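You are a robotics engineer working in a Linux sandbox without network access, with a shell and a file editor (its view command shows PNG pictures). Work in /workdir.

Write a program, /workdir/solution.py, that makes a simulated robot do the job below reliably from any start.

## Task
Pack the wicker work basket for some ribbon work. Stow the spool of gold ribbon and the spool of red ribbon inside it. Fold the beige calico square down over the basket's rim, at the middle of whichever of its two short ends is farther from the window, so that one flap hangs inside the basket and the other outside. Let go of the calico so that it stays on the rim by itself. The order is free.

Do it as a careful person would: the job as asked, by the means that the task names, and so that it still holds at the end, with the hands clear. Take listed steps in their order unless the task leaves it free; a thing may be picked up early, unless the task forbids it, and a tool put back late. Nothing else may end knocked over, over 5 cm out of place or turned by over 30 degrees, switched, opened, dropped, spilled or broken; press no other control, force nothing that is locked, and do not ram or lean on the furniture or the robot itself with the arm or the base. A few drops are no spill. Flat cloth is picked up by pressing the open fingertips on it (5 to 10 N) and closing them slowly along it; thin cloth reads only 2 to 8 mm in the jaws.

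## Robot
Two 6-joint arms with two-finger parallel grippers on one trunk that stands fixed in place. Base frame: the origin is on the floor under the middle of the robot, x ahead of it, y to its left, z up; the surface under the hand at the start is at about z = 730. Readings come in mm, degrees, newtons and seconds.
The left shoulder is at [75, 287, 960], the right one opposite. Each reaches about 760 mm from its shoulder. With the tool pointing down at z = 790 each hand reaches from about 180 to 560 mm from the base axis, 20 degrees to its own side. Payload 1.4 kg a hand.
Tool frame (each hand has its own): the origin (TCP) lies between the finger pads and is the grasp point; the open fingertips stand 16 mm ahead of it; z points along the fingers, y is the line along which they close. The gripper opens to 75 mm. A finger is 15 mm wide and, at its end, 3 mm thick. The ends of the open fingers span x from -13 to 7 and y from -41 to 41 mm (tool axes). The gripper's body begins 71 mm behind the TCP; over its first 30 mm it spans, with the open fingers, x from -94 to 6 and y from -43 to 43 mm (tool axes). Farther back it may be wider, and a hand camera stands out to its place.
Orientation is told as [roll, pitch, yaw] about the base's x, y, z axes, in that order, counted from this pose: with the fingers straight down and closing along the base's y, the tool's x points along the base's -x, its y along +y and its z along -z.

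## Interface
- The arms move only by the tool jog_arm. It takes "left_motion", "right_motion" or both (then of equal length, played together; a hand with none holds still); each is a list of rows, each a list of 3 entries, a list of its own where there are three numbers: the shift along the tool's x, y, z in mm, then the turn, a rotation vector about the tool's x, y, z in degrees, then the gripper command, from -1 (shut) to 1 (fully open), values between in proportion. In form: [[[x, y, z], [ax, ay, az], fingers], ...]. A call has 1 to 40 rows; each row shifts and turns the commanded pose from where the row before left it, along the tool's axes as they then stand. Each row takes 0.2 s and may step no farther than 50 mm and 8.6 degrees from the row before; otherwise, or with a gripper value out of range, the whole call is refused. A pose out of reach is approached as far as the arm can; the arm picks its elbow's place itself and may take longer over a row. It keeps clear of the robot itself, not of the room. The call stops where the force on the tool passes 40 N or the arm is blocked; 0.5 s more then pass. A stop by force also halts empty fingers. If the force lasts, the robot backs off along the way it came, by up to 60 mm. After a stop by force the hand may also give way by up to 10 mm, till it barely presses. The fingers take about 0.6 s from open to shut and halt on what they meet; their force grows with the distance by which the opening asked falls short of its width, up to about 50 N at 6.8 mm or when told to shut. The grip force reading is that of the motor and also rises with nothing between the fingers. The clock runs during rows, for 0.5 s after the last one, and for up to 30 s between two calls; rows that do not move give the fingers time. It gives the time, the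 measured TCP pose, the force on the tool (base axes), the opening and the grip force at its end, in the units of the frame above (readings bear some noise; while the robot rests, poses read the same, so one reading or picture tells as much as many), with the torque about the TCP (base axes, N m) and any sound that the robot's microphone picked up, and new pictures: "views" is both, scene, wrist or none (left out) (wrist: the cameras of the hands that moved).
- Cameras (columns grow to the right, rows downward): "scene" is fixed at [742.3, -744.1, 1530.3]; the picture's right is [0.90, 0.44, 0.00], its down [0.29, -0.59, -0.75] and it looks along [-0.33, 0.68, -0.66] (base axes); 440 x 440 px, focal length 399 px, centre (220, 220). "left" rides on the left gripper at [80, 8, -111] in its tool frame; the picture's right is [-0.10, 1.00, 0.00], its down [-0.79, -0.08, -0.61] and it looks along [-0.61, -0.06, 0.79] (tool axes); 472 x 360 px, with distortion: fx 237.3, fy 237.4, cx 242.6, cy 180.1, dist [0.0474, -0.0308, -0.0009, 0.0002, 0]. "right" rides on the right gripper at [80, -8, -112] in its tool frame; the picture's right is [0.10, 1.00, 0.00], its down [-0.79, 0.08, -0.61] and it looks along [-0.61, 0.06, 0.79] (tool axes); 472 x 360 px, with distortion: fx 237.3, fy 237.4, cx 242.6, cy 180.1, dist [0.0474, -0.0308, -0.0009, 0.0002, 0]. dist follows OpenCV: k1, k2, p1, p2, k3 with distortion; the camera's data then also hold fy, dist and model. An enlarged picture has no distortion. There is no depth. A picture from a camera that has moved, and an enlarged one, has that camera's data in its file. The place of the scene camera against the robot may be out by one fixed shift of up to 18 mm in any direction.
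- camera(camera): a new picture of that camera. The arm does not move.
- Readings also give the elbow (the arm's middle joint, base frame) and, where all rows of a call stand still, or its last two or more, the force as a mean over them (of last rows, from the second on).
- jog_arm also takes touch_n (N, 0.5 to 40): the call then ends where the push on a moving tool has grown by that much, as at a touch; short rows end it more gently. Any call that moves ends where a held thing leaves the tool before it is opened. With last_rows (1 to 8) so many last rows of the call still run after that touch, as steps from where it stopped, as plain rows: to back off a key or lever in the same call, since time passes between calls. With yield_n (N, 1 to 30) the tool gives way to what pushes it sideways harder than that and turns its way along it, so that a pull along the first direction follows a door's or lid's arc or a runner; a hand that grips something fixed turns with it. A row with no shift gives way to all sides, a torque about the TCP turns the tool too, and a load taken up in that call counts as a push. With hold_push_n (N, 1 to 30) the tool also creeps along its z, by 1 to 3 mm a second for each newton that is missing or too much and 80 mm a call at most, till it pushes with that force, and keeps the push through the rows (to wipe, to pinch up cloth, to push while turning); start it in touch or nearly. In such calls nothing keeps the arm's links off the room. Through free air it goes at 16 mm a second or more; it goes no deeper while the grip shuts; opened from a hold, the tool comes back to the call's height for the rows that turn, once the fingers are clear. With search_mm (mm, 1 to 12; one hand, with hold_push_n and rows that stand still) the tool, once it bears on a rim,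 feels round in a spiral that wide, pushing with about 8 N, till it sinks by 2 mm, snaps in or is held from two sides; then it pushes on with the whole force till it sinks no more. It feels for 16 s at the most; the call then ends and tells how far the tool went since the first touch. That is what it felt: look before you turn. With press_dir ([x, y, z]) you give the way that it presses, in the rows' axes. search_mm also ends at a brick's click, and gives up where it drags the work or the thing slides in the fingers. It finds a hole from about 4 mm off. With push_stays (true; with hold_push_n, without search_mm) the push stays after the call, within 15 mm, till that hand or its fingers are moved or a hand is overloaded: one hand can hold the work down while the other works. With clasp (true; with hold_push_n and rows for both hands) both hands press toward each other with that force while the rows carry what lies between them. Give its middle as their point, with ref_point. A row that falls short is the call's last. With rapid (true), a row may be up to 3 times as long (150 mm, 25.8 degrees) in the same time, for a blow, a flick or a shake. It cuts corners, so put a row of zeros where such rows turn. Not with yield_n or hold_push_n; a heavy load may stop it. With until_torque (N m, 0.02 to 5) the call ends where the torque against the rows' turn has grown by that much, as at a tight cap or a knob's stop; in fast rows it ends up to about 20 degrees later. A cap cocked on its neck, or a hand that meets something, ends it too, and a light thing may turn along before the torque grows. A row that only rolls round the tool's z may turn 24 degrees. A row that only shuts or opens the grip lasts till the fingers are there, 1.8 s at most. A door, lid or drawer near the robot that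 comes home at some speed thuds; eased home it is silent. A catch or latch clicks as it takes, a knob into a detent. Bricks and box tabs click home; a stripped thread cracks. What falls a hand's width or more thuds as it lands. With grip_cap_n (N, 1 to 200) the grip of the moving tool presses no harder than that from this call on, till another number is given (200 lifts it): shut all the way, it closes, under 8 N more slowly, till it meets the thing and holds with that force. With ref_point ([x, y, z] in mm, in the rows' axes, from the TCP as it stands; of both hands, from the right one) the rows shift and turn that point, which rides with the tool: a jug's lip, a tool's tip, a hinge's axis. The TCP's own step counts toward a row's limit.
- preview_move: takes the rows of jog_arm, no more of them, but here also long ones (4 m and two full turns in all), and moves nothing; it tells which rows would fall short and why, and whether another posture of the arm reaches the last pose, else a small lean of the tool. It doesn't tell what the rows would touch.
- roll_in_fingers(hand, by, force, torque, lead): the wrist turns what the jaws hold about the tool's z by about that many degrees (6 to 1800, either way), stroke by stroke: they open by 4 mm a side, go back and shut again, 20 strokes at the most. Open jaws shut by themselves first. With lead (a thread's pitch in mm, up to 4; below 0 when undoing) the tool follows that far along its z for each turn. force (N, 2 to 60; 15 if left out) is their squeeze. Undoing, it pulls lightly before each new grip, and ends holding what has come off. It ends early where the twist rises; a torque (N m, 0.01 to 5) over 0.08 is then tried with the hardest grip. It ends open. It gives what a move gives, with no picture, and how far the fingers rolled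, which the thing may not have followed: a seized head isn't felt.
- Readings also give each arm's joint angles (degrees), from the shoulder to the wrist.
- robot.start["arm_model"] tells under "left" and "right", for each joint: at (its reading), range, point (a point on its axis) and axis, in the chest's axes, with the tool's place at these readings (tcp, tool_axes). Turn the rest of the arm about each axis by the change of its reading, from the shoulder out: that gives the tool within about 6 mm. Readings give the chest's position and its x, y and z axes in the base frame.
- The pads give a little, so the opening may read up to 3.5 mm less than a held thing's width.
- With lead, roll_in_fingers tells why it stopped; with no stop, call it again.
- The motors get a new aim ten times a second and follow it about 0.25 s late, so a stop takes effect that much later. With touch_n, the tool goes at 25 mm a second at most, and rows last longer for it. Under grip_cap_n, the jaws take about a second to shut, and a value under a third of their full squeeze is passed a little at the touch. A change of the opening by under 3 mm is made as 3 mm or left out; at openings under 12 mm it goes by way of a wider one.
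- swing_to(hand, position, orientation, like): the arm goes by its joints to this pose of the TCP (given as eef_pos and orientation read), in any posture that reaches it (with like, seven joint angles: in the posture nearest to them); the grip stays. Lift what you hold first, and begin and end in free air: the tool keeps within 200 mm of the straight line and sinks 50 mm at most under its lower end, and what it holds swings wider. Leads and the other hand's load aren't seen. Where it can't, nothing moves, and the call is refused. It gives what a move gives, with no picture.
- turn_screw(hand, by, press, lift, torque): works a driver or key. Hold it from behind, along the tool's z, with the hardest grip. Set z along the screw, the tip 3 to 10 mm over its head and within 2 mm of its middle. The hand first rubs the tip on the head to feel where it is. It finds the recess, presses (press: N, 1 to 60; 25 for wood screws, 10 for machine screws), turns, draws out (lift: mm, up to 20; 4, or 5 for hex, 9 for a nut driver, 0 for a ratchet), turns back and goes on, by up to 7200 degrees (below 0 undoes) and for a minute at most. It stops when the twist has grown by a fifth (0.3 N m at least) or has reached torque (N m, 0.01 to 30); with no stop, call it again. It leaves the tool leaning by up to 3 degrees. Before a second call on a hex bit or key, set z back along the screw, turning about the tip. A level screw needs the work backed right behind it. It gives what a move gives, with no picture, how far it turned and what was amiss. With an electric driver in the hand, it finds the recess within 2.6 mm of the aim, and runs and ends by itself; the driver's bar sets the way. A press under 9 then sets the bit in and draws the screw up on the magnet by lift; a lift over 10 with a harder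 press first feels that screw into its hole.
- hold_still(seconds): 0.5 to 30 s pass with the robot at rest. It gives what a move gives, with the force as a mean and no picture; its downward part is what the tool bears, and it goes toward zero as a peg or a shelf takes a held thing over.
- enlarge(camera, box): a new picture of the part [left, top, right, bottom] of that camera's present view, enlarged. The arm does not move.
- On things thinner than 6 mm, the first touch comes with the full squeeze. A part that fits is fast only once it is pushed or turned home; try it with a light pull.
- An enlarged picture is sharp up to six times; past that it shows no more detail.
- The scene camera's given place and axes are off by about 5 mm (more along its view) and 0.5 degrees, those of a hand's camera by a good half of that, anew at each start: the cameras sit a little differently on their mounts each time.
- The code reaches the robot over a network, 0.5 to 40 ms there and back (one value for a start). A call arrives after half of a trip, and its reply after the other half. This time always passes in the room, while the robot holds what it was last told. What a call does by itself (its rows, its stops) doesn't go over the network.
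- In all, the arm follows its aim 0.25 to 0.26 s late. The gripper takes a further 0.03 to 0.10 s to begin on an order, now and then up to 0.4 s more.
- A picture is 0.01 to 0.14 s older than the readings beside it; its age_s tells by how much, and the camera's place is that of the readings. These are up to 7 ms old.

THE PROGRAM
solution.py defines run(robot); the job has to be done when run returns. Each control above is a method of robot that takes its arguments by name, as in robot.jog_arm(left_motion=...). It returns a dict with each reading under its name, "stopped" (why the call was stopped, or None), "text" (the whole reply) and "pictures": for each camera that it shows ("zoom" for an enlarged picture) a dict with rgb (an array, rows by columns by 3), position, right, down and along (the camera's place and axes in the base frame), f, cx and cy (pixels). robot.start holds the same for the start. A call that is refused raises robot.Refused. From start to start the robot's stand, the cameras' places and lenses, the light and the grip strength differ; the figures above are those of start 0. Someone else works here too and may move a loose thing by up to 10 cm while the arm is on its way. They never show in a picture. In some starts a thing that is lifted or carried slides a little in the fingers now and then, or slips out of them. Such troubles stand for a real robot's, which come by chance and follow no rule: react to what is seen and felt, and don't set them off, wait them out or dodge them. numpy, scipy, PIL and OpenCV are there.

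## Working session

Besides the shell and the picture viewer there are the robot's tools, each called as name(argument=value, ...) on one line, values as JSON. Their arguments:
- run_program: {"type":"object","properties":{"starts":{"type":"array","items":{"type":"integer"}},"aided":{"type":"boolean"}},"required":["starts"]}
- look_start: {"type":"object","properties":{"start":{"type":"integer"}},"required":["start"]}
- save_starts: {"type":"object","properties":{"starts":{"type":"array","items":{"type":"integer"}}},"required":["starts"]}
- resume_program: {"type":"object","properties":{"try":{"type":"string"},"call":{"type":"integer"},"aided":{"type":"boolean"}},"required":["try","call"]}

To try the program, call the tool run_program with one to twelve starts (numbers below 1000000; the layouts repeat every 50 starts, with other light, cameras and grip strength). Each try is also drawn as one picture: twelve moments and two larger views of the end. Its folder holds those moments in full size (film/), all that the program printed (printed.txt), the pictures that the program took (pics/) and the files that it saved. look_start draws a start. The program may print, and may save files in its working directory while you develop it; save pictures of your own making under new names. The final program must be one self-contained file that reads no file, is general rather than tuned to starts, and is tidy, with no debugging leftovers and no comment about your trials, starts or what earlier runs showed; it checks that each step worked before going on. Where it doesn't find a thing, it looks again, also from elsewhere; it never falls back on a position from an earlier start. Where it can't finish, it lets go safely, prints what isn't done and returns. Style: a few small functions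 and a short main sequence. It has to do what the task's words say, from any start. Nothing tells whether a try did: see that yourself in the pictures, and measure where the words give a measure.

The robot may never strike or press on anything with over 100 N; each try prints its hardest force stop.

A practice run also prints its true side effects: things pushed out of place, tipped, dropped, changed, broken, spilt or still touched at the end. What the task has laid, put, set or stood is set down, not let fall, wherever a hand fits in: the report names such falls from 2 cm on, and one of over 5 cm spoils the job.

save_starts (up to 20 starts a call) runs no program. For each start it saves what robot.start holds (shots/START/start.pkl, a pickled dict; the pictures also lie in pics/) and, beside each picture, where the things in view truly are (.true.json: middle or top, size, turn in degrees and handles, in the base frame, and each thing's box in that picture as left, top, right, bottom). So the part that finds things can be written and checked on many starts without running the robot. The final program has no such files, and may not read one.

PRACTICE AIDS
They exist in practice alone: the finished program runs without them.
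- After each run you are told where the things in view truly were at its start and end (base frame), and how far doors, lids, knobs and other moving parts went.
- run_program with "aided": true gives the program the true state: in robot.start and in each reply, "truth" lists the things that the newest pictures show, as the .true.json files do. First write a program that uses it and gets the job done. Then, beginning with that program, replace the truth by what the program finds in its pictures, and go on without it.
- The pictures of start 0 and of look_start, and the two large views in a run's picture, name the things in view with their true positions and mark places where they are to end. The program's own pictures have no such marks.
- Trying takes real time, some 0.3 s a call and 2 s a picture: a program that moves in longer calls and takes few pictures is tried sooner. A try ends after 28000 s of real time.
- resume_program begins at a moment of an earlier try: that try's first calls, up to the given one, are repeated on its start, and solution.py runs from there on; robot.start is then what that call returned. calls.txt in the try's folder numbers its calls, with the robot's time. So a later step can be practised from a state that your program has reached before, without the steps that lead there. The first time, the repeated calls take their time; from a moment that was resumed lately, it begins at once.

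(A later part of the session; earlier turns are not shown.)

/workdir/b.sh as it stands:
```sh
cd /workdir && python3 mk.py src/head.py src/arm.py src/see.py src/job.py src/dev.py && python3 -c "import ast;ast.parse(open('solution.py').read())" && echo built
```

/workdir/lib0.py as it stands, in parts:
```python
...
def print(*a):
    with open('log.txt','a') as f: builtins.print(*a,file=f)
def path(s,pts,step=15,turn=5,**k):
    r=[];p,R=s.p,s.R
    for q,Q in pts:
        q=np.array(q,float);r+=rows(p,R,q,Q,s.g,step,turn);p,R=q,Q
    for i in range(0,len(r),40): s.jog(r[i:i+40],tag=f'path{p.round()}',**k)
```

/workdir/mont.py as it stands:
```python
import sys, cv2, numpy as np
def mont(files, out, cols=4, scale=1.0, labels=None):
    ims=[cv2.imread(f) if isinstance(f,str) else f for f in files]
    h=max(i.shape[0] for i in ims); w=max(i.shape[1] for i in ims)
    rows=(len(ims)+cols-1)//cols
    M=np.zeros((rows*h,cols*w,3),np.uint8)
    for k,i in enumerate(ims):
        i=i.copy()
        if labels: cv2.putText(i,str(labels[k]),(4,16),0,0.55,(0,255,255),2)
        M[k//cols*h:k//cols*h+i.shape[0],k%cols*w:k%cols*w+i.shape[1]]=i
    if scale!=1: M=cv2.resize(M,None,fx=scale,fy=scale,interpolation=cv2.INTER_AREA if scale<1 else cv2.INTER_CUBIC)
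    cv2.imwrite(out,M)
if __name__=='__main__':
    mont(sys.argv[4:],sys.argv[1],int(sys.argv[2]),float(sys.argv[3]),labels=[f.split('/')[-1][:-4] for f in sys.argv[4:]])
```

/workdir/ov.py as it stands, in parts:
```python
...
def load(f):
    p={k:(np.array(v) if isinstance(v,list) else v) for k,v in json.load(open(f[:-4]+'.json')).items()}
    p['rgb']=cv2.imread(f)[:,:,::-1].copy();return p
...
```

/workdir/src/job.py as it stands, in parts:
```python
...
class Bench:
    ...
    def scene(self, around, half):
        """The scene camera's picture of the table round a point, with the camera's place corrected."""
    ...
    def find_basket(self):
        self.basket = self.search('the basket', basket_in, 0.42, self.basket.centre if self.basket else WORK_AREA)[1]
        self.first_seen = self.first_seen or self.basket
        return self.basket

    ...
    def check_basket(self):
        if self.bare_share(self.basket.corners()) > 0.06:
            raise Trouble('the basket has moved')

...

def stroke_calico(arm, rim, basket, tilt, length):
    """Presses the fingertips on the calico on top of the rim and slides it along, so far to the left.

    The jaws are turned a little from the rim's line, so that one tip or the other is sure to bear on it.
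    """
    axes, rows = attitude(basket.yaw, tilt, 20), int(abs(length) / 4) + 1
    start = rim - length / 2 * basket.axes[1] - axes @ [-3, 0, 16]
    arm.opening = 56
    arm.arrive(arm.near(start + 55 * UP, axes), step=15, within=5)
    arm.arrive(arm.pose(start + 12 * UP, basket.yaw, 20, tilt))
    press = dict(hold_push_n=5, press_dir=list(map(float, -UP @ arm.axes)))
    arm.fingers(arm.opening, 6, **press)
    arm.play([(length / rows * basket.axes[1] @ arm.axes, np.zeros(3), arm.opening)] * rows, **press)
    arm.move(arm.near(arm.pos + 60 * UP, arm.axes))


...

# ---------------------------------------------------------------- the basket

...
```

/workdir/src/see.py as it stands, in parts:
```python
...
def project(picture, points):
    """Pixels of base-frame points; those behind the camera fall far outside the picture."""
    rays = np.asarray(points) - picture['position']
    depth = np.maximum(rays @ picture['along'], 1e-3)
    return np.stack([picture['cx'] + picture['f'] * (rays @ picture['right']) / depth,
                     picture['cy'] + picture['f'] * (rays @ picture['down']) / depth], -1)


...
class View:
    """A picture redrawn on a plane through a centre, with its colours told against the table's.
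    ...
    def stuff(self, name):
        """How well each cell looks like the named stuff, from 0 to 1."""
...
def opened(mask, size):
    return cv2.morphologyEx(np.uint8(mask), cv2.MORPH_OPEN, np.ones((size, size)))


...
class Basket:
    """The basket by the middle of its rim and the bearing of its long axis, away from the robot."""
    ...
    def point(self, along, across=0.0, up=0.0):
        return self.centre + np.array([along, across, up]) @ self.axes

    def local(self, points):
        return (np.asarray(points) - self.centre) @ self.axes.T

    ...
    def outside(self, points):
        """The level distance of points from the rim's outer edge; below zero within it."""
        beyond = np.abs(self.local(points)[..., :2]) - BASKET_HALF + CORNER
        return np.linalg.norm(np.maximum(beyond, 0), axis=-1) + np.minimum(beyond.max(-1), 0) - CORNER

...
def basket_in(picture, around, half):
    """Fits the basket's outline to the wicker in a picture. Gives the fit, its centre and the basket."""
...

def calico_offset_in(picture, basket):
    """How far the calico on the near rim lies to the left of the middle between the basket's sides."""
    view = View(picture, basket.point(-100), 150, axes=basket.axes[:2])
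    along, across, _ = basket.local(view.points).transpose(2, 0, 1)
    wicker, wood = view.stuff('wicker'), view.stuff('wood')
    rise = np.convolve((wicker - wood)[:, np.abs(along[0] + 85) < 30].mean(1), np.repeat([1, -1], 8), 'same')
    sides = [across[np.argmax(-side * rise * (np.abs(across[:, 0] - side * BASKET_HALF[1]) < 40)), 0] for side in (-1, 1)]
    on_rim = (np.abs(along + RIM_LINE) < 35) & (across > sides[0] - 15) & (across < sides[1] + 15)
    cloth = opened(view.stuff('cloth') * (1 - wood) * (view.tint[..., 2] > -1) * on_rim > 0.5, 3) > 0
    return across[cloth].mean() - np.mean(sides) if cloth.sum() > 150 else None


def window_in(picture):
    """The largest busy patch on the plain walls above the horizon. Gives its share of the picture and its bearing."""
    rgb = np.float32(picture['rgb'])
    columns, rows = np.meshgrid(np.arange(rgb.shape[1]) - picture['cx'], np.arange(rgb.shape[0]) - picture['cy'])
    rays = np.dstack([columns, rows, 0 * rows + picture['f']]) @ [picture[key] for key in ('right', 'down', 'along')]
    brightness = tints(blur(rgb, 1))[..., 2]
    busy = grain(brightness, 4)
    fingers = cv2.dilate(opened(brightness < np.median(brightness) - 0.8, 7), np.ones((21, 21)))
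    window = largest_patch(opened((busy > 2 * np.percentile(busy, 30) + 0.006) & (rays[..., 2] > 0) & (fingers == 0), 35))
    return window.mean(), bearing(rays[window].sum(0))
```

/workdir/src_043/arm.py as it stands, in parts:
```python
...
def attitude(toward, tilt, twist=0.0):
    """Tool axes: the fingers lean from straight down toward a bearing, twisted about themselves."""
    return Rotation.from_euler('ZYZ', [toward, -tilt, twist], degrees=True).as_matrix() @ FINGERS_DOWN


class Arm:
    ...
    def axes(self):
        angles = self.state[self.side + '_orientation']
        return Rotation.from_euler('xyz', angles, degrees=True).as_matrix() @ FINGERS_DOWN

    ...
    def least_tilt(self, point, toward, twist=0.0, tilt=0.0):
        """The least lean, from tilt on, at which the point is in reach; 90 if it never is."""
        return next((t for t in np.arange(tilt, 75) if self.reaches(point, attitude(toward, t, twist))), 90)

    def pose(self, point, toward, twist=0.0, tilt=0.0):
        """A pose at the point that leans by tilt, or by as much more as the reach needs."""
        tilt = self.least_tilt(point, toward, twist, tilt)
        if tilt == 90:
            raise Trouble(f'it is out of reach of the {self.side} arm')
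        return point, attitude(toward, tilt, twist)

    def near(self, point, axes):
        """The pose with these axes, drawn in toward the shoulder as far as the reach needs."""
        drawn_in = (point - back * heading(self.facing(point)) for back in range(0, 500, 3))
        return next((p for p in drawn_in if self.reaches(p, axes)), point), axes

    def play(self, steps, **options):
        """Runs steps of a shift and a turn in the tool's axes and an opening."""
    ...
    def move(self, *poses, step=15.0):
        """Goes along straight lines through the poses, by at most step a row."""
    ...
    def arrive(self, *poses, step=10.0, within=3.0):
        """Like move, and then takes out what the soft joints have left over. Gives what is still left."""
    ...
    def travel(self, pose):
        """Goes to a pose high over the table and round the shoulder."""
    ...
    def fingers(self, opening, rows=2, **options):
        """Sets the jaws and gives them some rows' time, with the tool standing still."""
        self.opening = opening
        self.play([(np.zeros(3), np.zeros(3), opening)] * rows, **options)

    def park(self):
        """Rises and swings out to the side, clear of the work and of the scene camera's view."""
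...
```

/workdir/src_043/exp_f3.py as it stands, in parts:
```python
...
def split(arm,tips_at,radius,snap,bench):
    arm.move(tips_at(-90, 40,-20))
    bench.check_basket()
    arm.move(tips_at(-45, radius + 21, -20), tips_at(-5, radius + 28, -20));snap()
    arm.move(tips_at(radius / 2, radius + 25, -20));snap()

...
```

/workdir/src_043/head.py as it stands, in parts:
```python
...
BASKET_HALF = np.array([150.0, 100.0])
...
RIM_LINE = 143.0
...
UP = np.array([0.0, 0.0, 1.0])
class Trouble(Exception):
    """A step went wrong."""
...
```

View /workdir/view/a.png

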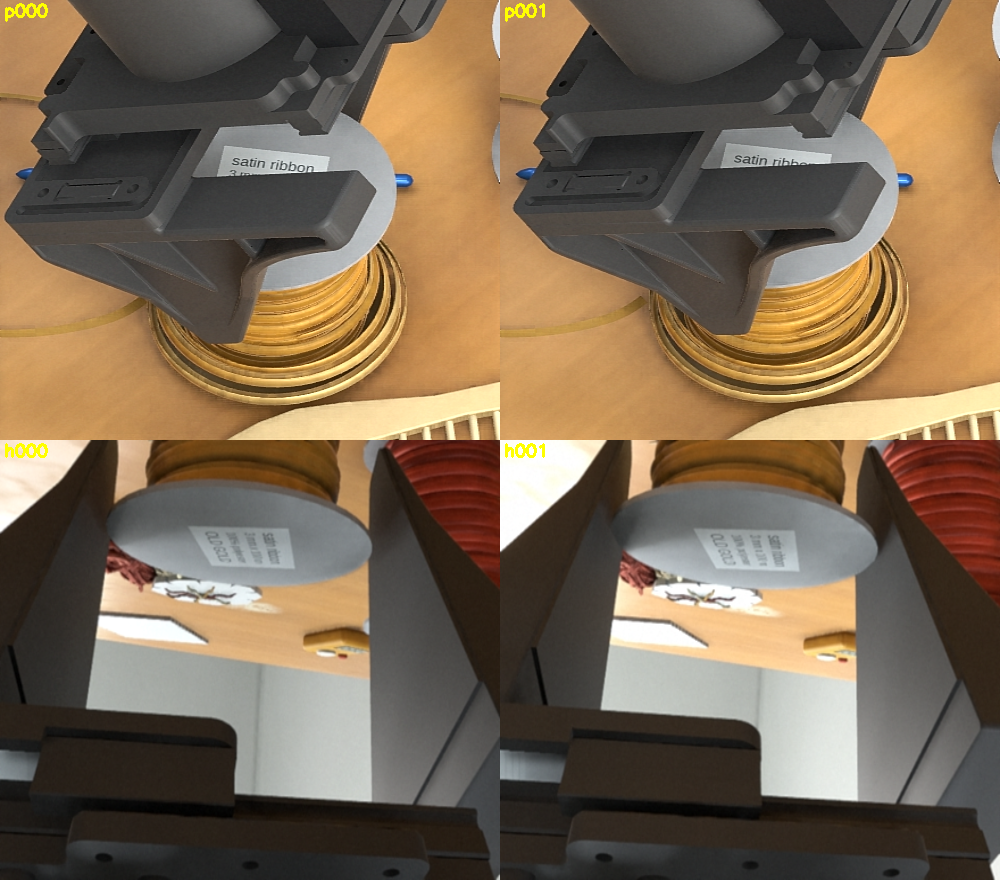

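```bash
cd /workdir; python3 off4.py 'runs/044_*'; cat off3.py | head -40; cat src/exp_centre.py
```

```text
[ -7. -24. -30.  -3.   4. -31. -37. -28. -30. -10. -19. -10.  -5.] -17.765437610163477 12.645108595709567
import sys,glob,pickle,numpy as np
exec(open('src/head.py').read()+open('src/arm.py').read()+open('src/see.py').read())
from mont import mont
def meas(picture,basket):
    view = View(picture, basket.point(-100), 150, axes=basket.axes[:2])
    along,across=basket.local(view.points).transpose(2,0,1)[:2]
    wicker,wood=view.stuff('wicker'),view.stuff('wood')
    cloth=view.stuff('cloth')*(1-wood)*(view.tint[...,2]>-1.0)
    band=np.abs(along+85)<30
    prof=((wicker-wood)*band).sum(1)/band.sum(1)
    step=np.convolve(prof,np.repeat([1,-1],8),'same')
    y=across[:,0]
    r,l=(y[np.argmax(-s*step*(np.abs(y-s*100)<40))] for s in(-1,1))
    c=(l+r)/2-1
    patch=opened((cloth>0.5)&(np.abs(along+RIM_LINE+5)<35)&(np.abs(across-c)<(l-r)/2+15),3)>0
    a=across[patch]
    return (l,r),(np.percentile(a,[2,98]).mean()-c if len(a) else 0),(a.mean()-c if len(a) else 0),view,np.dstack([wood,wicker,cloth*(0.4+0.6*patch)])
ims=[];L=[];E=[]
for f in sorted(glob.glob('runs/043_*/r0*.pkl')):
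    pic,c,yaw,le,a=pickle.load(open(f,'rb'));b=Basket(c+le,yaw)
    c,o1,o2,view,m=meas(pic,b)
    E.append((a[4],o1,o2))
    m=np.uint8(m*255).transpose(1,0,2)[::-1,::-1].copy()
    for e in c: cv2.line(m,(int(75-e/2),0),(int(75-e/2),150),(255,255,255))
    ims.append(m[25:125]);L.append(f[14:16]+f' {a[4]:.0f} {o1:.0f} {o2:.0f}')
E=np.array(E)
for k in(1,2):
    e=E[:,k]-E[:,0];print(k,e.mean().round(1),e.std().round(1),np.percentile(e,[0,5,50,95,100]).round(),np.polyfit(E[:,0],E[:,k],1))
mont(ims,'view/a.png',5,1.7,L)

def state(bench):
    r=bench.robot.camera(camera='scene')
    t={o['name']:o for o in r['truth']}
    b=t['work basket'];y=np.radians(b['yaw']);c=np.array(t['calico square']['centre'])-b['centre']
    return np.round([b['centre'][0],b['centre'][1]-143*np.sin(y),b['yaw'],c[0]*np.cos(y)+c[1]*np.sin(y)+143,-c[0]*np.sin(y)+c[1]*np.cos(y),c[2]],0)

K=[0]
def rim_look(bench,shift=0):
    arm,basket=bench.left,bench.find_basket()
    a=state(bench)
    rim=basket.point(-RIM_LINE-3)+bench.left_error
    tilt=arm.least_tilt(rim+30*UP,basket.yaw,20)
    ax=attitude(basket.yaw,tilt)
    arm.travel(arm.near(basket.point(-130)+bench.left_error-130*ax[:,2],ax))
    K[0]+=1
    pickle.dump((arm.picture(),basket.centre,basket.yaw,bench.left_error,a),open(f'r{K[0]:02d}.pkl','wb'))
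    if shift:
        off=a[4] if abs(a[4])>15 else -25*np.sign(a[4]+.1)
        by=-(1.2*off+15*np.sign(off))
        ax=attitude(basket.yaw,tilt,20)
        start=rim-by/2*basket.axes[1]-ax@[-3,0,16]
        arm.opening=56
        arm.arrive(arm.near(start+55*UP,ax),step=15,within=5)
        arm.arrive(arm.pose(start+12*UP,basket.yaw,20,tilt))
        p0=arm.pos
        down=lambda: [float(v) for v in arm.axes.T@-UP]
        arm.fingers(56,6,hold_push_n=5,press_dir=down())
        p1=arm.pos
        n=int(abs(by)/4)+1
        arm.play([(arm.axes.T@basket.axes[1]*by/n,np.zeros(3),56)]*n,hold_push_n=5,press_dir=down())
        p2=arm.pos
        arm.move(arm.near(arm.pos+60*UP,arm.axes))
    arm.park()
    if shift:
        log('SHIFT want',-off,'by',round(by),'tilt',tilt,'sank',np.round(p1-p0),'hand',np.round(p2-p1),'before',a,'change',state(bench)-a)

def pull(bench):
    b=bench.find_basket()
    slide_basket(bench,Basket(b.point(455-b.centre[0],20),b.yaw))

def run(robot):
    bench = Bench(robot)
    attempt(bench, survey)
    bench.window=0
    attempt(bench, hang_calico, tries=3)
    attempt(bench, rim_look)
    attempt(bench, pull)
    attempt(bench, rim_look,1,tries=1)
    attempt(bench, rim_look)
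    attempt(bench, return_basket)
    attempt(bench, rim_look,1,tries=1)
    attempt(bench, rim_look)
```

View /workdir/view/a.png

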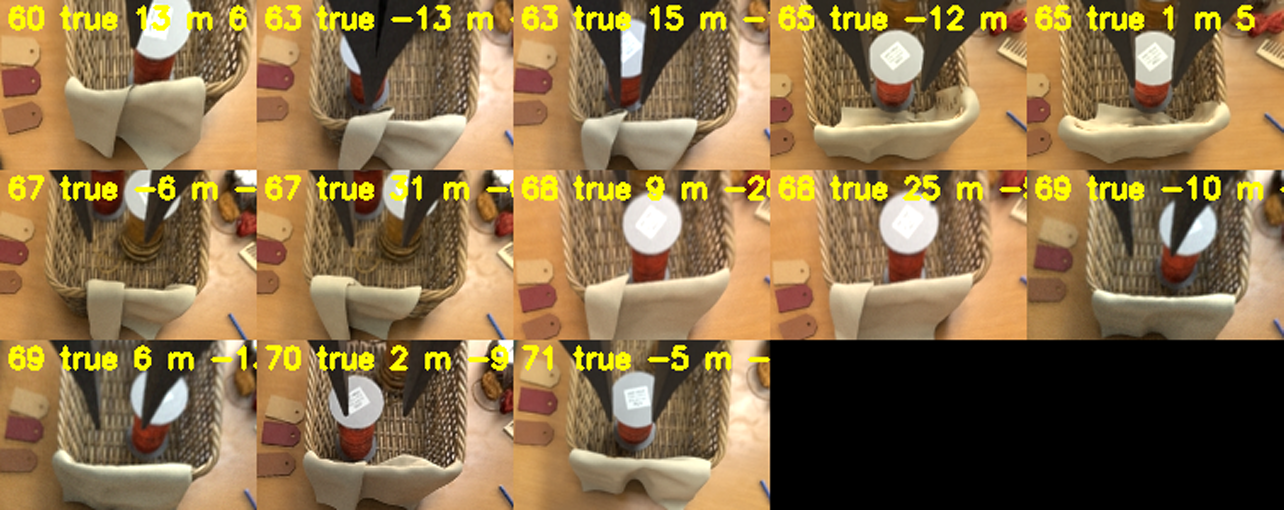

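```bash
cd /workdir && cat > off5.py <<'E'
import sys,glob,pickle,re,numpy as np,os
exec(open('src/head.py').read()+open('src/arm.py').read()+open('src/see.py').read())
from mont import mont
def data(globs=('runs/044_*',)):
    D=[]
    for f in sorted(glob.glob('runs/043_*/r0*.pkl')):
        pic,c,yaw,le,a=pickle.load(open(f,'rb'));D.append((f[14:16],pic,Basket(c,yaw),a[4]))
    for d in sorted(sum([glob.glob(g) for g in globs],[])):
        if not os.path.exists(d+'/log.txt'): continue
        log=open(d+'/log.txt').read()
        for m in re.finditer(r'pic (\d+) left picture<centre_calico',log):
            k=int(m[1]);p=pickle.load(open(f'{d}/p{k:03d}.pkl','rb'))
            q=re.findall(r"= basket_in \[\] \[.*?\((\d+), (-?\d+), 'yaw', (\S+?)\)",log[:m.start()])[-1]
            b=Basket([float(q[0]),float(q[1])],float(q[2]))
            t={o['name']:o for o in pickle.load(open(f'{d}/p{k-1:03d}.pkl','rb'))['truth']}
            tb=t['work basket'];c=np.array(t['calico square']['centre'])-tb['centre'];y=np.radians(tb['yaw']);side=-c[0]*np.sin(y)+c[1]*np.cos(y)
            D.append((d.split('start')[1],p['pic'],b,side))
    return D
if __name__=='__main__':
    ims=[];L=[]
    for n,pic,b,side in data()[-13:]:
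        view=View(pic,b.point(-100),150,axes=b.axes[:2])
        wicker,wood=view.stuff('wicker'),view.stuff('wood')
        cl=view.stuff('cloth')*(1-wood)*(view.tint[...,2]>-1)
        rgb=cv2.remap(pic['rgb'],np.float32(project(pic,view.points)),None,cv2.INTER_LINEAR)[:,:,::-1]
        T=lambda m:np.ascontiguousarray(m.transpose(1,0,2)[::-1,::-1][25:135])
        ims+=[T(np.uint8(255*np.clip(rgb/np.percentile(rgb,99),0,1))),T(np.uint8(255*np.dstack([wood,wicker,cl])))];L+=[f'{n} {side:.0f}','']
    mont(ims,'view/a.png',6,1.4,L)
E
python3 off5.py
```

```text
(no output)
```

View /workdir/view/a.png

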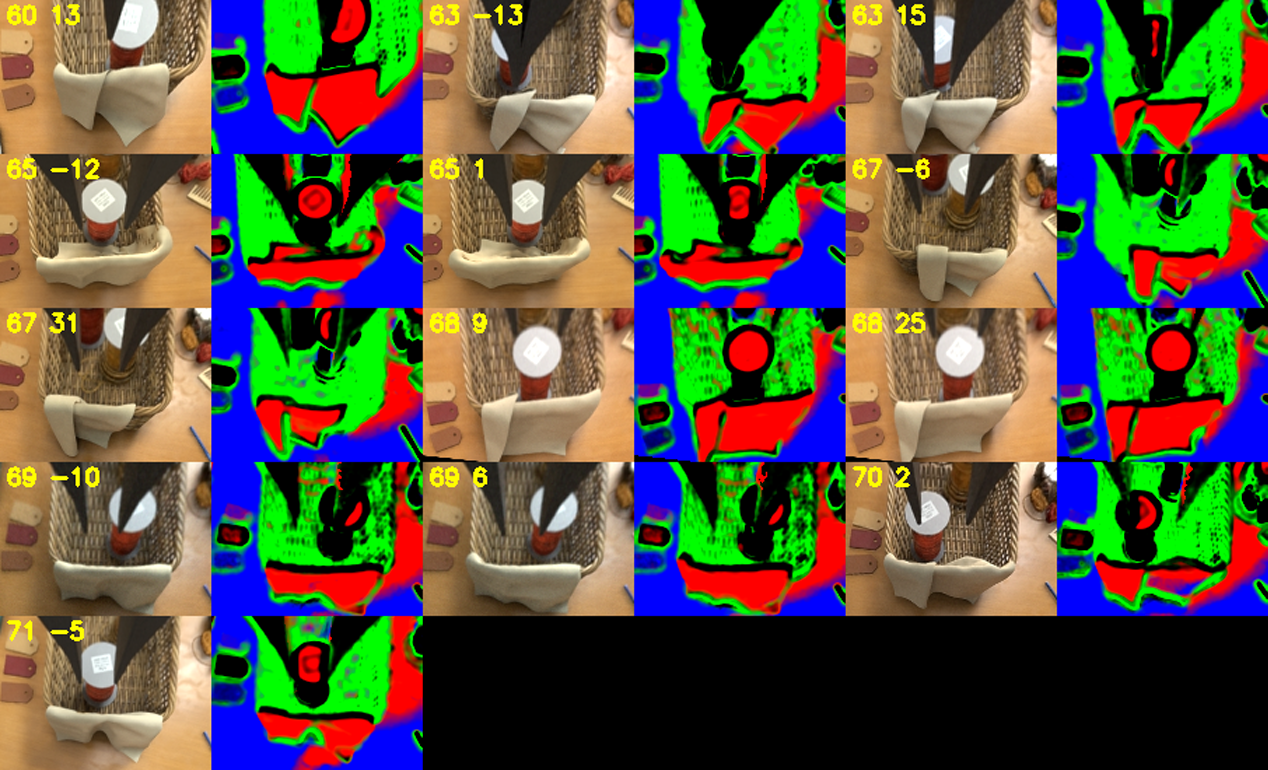

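```bash
cd /workdir && cat > off6.py <<'E'
from off5 import *
def meas(picture,basket,W=14,M=3):
    view = View(picture, basket.point(-100), 150, axes=basket.axes[:2])
    along, across, _ = basket.local(view.points).transpose(2, 0, 1)
    wicker, wood = view.stuff('wicker'), view.stuff('wood')
    cloth = view.stuff('cloth') * (1 - wood) * (view.tint[..., 2] > -1)
    def step(places, profile, near):
        return places[np.argmax(np.convolve(profile, np.repeat([1, -1], 8), 'same') * (np.abs(places - near) < 42))]
    body=(wicker - wood)[:, np.abs(along[0] + 85) < 30].mean(1)
    sides=[step(across[:,0],-s*body,s*BASKET_HALF[1]) for s in(-1,1)]
    middle=np.mean(sides)
    edge=step(along[0],-cloth[np.abs(across[:,0]-middle)<75].mean(0),-RIM_LINE+5)
    seen=Basket(basket.point(edge+BASKET_HALF[0]-W,middle),basket.yaw)
    on=(seen.outside(view.points)<M)&(along<edge+15)
    m=opened(cloth*on>0.5,3)>0
    a=across[m]
    return (np.percentile(a,[2,98]).mean()-middle if len(a) else np.nan),(a.mean()-middle if len(a) else np.nan),m.sum(),view,np.dstack([on*0.6,wicker*0.5,cloth*(0.4+0.6*m)])
if __name__=='__main__':
    D=data(sys.argv[1:] or ('runs/044_*',))
    for W,M in((14,3),(14,8),(22,3),(22,8),(30,3)):
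        E=np.array([(side,*meas(pic,b,W,M)[:3]) for n,pic,b,side in D])
        for k in(1,2):
            e=E[:,k]-E[:,0];print(W,M,k,np.nanmean(e).round(1),np.nanstd(e).round(1),np.nanpercentile(e,[0,5,50,95,100]).round(),np.polyfit(E[:,0],np.nan_to_num(E[:,k]),1).round(2),E[:,3].min())
    ims=[];L=[]
    for n,pic,b,side in D:
        o,o2,c,view,m=meas(pic,b,22,3)
        if abs(o-side)<11: continue
        rgb=cv2.remap(pic['rgb'],np.float32(project(pic,view.points)),None,cv2.INTER_LINEAR)[:,:,::-1]
        T=lambda m:np.ascontiguousarray(m.transpose(1,0,2)[::-1,::-1][40:135])
        ims+=[T(np.uint8(255*np.clip(rgb/np.percentile(rgb,99),0,1))),T(np.uint8(255*m))];L+=[f'{n} {side:.0f}',f'{o:.0f} {o2:.0f}']
    mont(ims[:48],'view/a.png',6,1.4,L)
E
python3 off6.py
```

```text
14 3 1 -6.1 13.4 [-40. -29.  -5.  12.  14.] [ 0.87 -5.82] 240.0
14 3 2 -4.0 15.4 [-41. -33.  -6.  18.  22.] [ 0.85 -3.64] 240.0
14 8 1 -8.7 13.7 [-40. -31.  -7.   9.  14.] [ 0.86 -8.4 ] 322.0
14 8 2 -5.6 14.4 [-42. -33.  -4.  16.  19.] [ 0.84 -5.24] 322.0
22 3 1 -7.6 13.7 [-39. -29.  -6.  10.  14.] [ 0.82 -7.15] 385.0
22 3 2 -5.4 14.1 [-44. -31.  -4.  15.  17.] [ 0.81 -4.89] 385.0
22 8 1 -9.0 13.7 [-41. -31.  -9.  10.  15.] [ 0.82 -8.57] 473.0
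22 8 2 -6.3 14.3 [-48. -31.  -4.  13.  17.] [ 0.81 -5.84] 473.0
30 3 1 -8.3 13.4 [-39. -29.  -8.  11.  15.] [ 0.81 -7.85] 517.0
30 3 2 -5.8 14.0 [-48. -29.  -5.  14.  16.] [ 0.8  -5.34] 517.0
```

View /workdir/view/a.png

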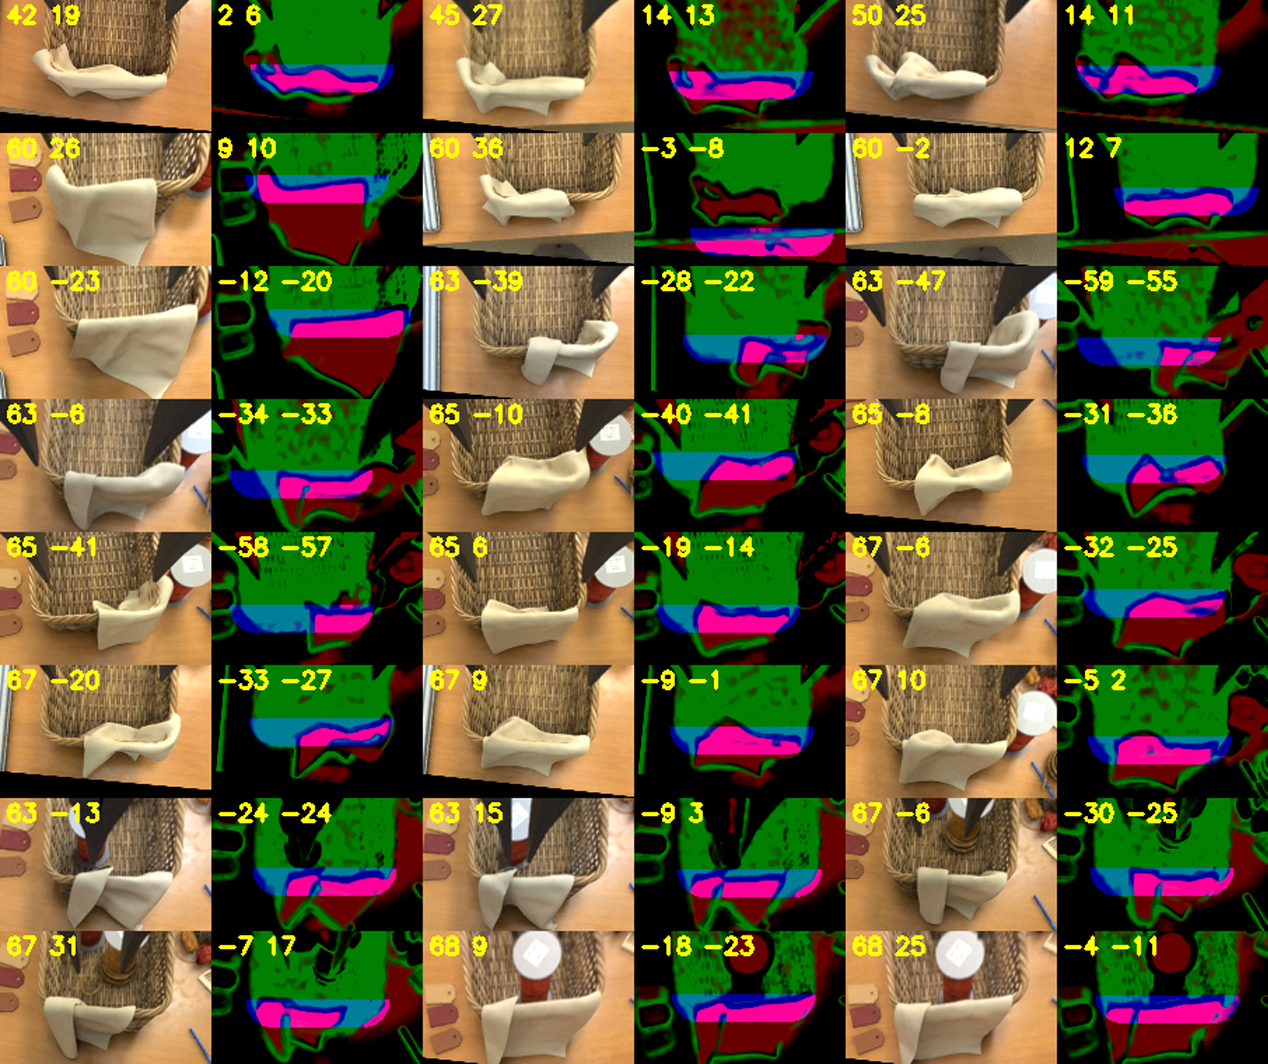

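```bash
cd /workdir && cat > off7.py <<'E'
from off6 import *
import off
def sides(t):
    tb=t['work basket'];c=np.array(t['calico square']['centre'])-tb['centre'];y=np.radians(tb['yaw']);return -c[0]*np.sin(y)+c[1]*np.cos(y)
R=[]
for d in sorted(glob.glob('runs/043_*')+glob.glob('runs/044_*')):
    log=open(d+'/log.txt').read()
    for m in re.finditer(r'pic (\d+) left picture<(centre_calico|rim_look)',log):
        k=int(m[1]);p=pickle.load(open(f'{d}/p{k:03d}.pkl','rb'))
        ms=list(re.finditer(r"pic (\d+) scene scene<search<find_basket.*\n.*= basket_in \[\] \[.*?\((\d+), (-?\d+), 'yaw', (\S+?)\)",log[:m.start()]))[-1]
        b=Basket([float(ms[2])+.5,float(ms[3])+.5],float(ms[4]))
        s=pickle.load(open(f'{d}/p{int(ms[1]):03d}.pkl','rb'))
        t={o['name']:o for o in s['truth']}
        # scene offset
        mo=re.findall(r"= flange_in \[\] \[\S+, \[(.*?)\]\]",log)
        pic=dict(s['pic']);f=basket_in(pic,b.centre,260)[2]
        h=meas(p['pic'],b,14,0)
        R.append((int(d[5:8]),int(d.split('start')[1]),b.centre[0],sides(t),off.meas(pic,f,0)[0],off.meas(pic,f,1)[0],h[0],h[1]))
R=np.array(R);R=R[R[:,2]>560]
np.set_printoptions(linewidth=200,suppress=True)
print(np.round(R).astype(int))
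for n,v in (('s0',R[:,4]),('s1',R[:,5]),('h0',R[:,6]),('h1',R[:,7]),('s0h1',(R[:,4]+R[:,7])/2),('s1h0',(R[:,5]+R[:,6])/2)):
    e=v-R[:,3];print(n,e.mean().round(1),e.std().round(1),np.percentile(e,[0,5,50,95,100]).round(),np.polyfit(R[:,3],v,1).round(2))
E
ls /tmp/off.pkl; python3 off7.py
```

```text
/tmp/off.pkl
[[ 43  42 700   5  -9  12  17  26]
 [ 43  42 690  -4   7   6   8  25]
 [ 43  42 692 -12 -10 -10   1  12]
 [ 43  45 712   5  -3   3   3  -5]
 [ 43  45 718  25  14   6  13  12]
 [ 43  45 718   4  16   3   4  -4]
 [ 43  50 704   1  25  -9  18  24]
 [ 43  50 700  23  43  51  27  36]
 [ 43  50 712  -2   0   2  21  29]
 [ 43  60 710  26  22  35   8  10]
 [ 43  60 704  -7  -8   4  -2  -6]
 [ 43  60 704 -23 -16 -19 -14 -25]
 [ 43  62 708  10   8   9  15  21]
 [ 43  62 722  26  15  21  22  25]
 [ 43  62 704   9   3   9  14  15]
 [ 43  63 654   6  10  -9   2   9]
 [ 43  63 640 -47 -20 -44 -59 -53]
 [ 43  63 640  -6  -4  -9 -32 -28]
 [ 43  65 602 -10 -32 -31 -41 -43]
 [ 43  65 608 -41 -51 -55 -53 -53]
 [ 43  65 608   6  -9 -15 -19 -11]
 [ 43  67 652  -6  -4 -23 -33 -27]
 [ 43  67 654  10  -3 -16  -6   5]
 [ 43  67 652  31  20  12  19  29]
 [ 44  60 700  13   7  24  12  -4]
 [ 44  63 642 -13   1 -13 -16 -15]
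 [ 44  63 642  15  15  15  19  19]
 [ 44  65 606 -12  -4 -12  -5  -7]
 [ 44  65 608   1  -6  -9  -3   2]
 [ 44  67 652  -6  -9 -25 -18 -12]
 [ 44  67 652  31  25  22  28  37]
 [ 44  68 706   9  -2  -7 -17 -24]
 [ 44  68 706  25   3   6  -3 -15]
 [ 44  69 658 -10 -11  -7   3   5]
 [ 44  69 658   6 -10  -7  20  21]
 [ 44  70 648   2 -23   2  12  17]
 [ 44  71 598  -5   2  -5  -2  11]]
s0 -2.3 12.1 [-25. -22.  -3.  21.  27.] [ 0.74 -1.64]
s1 -4.6 11.7 [-26. -21.  -1.  11.  29.] [ 0.94 -4.47]
h0 -3.3 14.1 [-31. -27.  -2.  14.  24.] [ 0.92 -3.16]
h1 -0.9 17.0 [-40. -32.  -1.  25.  31.] [ 0.93 -0.71]
s0h1 -1.6 12.1 [-31. -23.  -0.  17.  23.] [ 0.83 -1.17]
s1h0 -4.0 11.5 [-26. -23.  -1.  11.  16.] [ 0.93 -3.81]
```

```bash
cd /workdir && cat > off8.py <<'E'
from off import *
print(len(D))
def m2(pic,basket):
    view=View(pic,basket.point(-RIM_LINE),150)
    along,across,_=basket.local(view.points).transpose(2,0,1)
    out={}
    cl=view.stuff('cloth')
    for inset,w,lim in((7,7,-80),(7,4,-80),(10,8,-80),(7,7,-95),(4,8,-80),(12,12,-80)):
        on=(np.abs(basket.outside(view.points)+inset)<w)&(along<lim)
        for th in(0.3,0.5):
            a=across[(opened(cl>th,3)>0)&on]
            for q in(2,10,20): out[inset,w,lim,th,q]=np.percentile(a,[q,100-q]).mean() if len(a)>20 else np.nan
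            out[inset,w,lim,th,'m']=a.mean() if len(a)>20 else np.nan
    return out
R=[m2(pic,Basket(c,yaw)) for f,pic,c,yaw,side,b in D if c[0]>560];S=np.array([d[4] for d in D if d[2][0]>560])
print(len(S),S.mean(),S.std())
res=[]
for k in R[0]:
    v=np.array([r[k] for r in R]);ok=~np.isnan(v);e=(v-S)[ok]
    res.append((np.corrcoef(v[ok],S[ok])[0,1].round(3),k,(~ok).sum(),e.mean().round(1),e.std().round(1),np.percentile(e,[0,5,95,100]).round(),np.polyfit(S[ok],v[ok],1).round(2)))
for r in sorted(res,key=lambda r:-r[0])[:14]: print(*r)
E
python3 off8.py
```

```text
179
118 5.8705435518239755 14.22539068030845
0.829 (7, 7, -95, 0.3, 10) 0 0.2 11.2 [-32. -18.  15.  27.] [ 1.15 -0.62]
0.818 (7, 7, -80, 0.3, 10) 0 -0.5 12.4 [-32. -21.  16.  28.] [ 1.2  -1.72]
0.818 (7, 7, -80, 0.5, 10) 0 -0.5 12.1 [-30. -22.  15.  40.] [ 1.18 -1.54]
0.817 (7, 4, -80, 0.5, 2) 0 -0.0 11.7 [-32. -20.  15.  40.] [ 1.15 -0.88]
0.814 (7, 7, -95, 0.5, 2) 0 -0.8 12.5 [-34. -22.  15.  40.] [ 1.2  -1.95]
0.814 (4, 8, -80, 0.3, 10) 0 2.6 12.7 [-30. -19.  21.  50.] [1.22 1.33]
0.812 (7, 7, -95, 0.5, 10) 0 0.3 11.5 [-30. -21.  16.  40.] [ 1.12 -0.4 ]
0.812 (4, 8, -80, 0.5, 10) 0 3.2 12.3 [-29. -14.  22.  50.] [1.17 2.16]
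0.811 (7, 4, -80, 0.3, 20) 0 1.1 11.6 [-25. -14.  19.  49.] [1.11 0.38]
0.81 (10, 8, -80, 0.3, 2) 0 -3.6 12.4 [-35. -22.  15.  25.] [ 1.18 -4.61]
0.807 (12, 12, -80, 0.3, 10) 0 -6.5 12.0 [-36. -26.  10.  21.] [ 1.14 -7.28]
0.806 (7, 7, -80, 0.5, 2) 0 -1.2 12.7 [-35. -22.  16.  40.] [ 1.19 -2.34]
0.804 (7, 4, -80, 0.3, 10) 0 0.9 12.8 [-36. -22.  17.  49.] [ 1.19 -0.25]
0.8 (10, 8, -80, 0.3, 10) 0 -4.3 13.2 [-35. -25.  13.  38.] [ 1.21 -5.49]
```

```bash
cd /workdir && cp -r src src_044 && python3 - <<'E'
import re
s=open('src/see.py').read()
a=s.index('def calico_offset_in');b=s.index('def window_in')
s=s[:a]+'''def calico_offset_in(picture, basket):
    """How far left of the end's middle the calico covers the near rim."""
    view = View(picture, basket.point(-RIM_LINE), 150)
    along, across, _ = basket.local(view.points).transpose(2, 0, 1)
    on_rim = (np.abs(basket.outside(view.points) + 7) < 7) & (along < -95)
    covered = across[on_rim & (opened(view.stuff('cloth') > 0.3, 3) > 0)]
    return np.percentile(covered, [10, 90]).mean() if len(covered) > 40 else None


'''+s[b:]
open('src/see.py','w').write(s)
s=open('src/job.py').read()
a=s.index('def stroke_calico');b=s.index('# ---------------------------------------------------------------- the basket')
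s=s[:a]+'''def stroke_calico(bench, length):
    """Presses the fingertips on the calico on top of the rim and slides it along, so far to the left.

    The jaws are turned a little from the rim's line, so that one tip or the other is sure to bear on it.
    """
    arm, basket = bench.left, bench.basket
    rim = basket.point(-RIM_LINE - 3) + bench.left_error
    tilt, rows = arm.least_tilt(rim + 30 * UP, basket.yaw, 20), int(abs(length) / 4) + 1
    axes, arm.opening = attitude(basket.yaw, tilt, 20), 56
    start = rim - length / 2 * basket.axes[1] - axes @ [-3, 0, 16]
    arm.travel(arm.near(start + 110 * UP, axes))
    arm.arrive(arm.near(start + 55 * UP, axes), step=15, within=5)
    bench.check_basket()
    arm.arrive(arm.pose(start + 12 * UP, basket.yaw, 20, tilt))
    bench.home = bench.home or basket
    press = dict(hold_push_n=5, press_dir=list(map(float, -UP @ arm.axes)))
    arm.fingers(arm.opening, 6, **press)
    arm.play([(length / rows * basket.axes[1] @ arm.axes, np.zeros(3), arm.opening)] * rows, **press)
    arm.move(arm.near(arm.pos + 60 * UP, arm.axes))
    arm.park()


def centre_calico(bench):
    """Brings the calico back to the middle of the end, from which it creeps while the basket is slid."""
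    for tolerance in (20, 25, 30, 35):
        basket = bench.find_basket()
        offset = calico_offset_in(bench.scene(basket.point(-RIM_LINE), 150), basket)
        if offset is None:
            raise Trouble('no calico shows on the rim')
        if abs(offset) < tolerance:
            return
        stroke_calico(bench, -offset - 15 * np.sign(offset))  # the soft joints take up the excess
    raise Trouble('the calico does not come to the middle')


'''+s[b:]
open('src/job.py','w').write(s)
E
bash b.sh
```

```text
built
```

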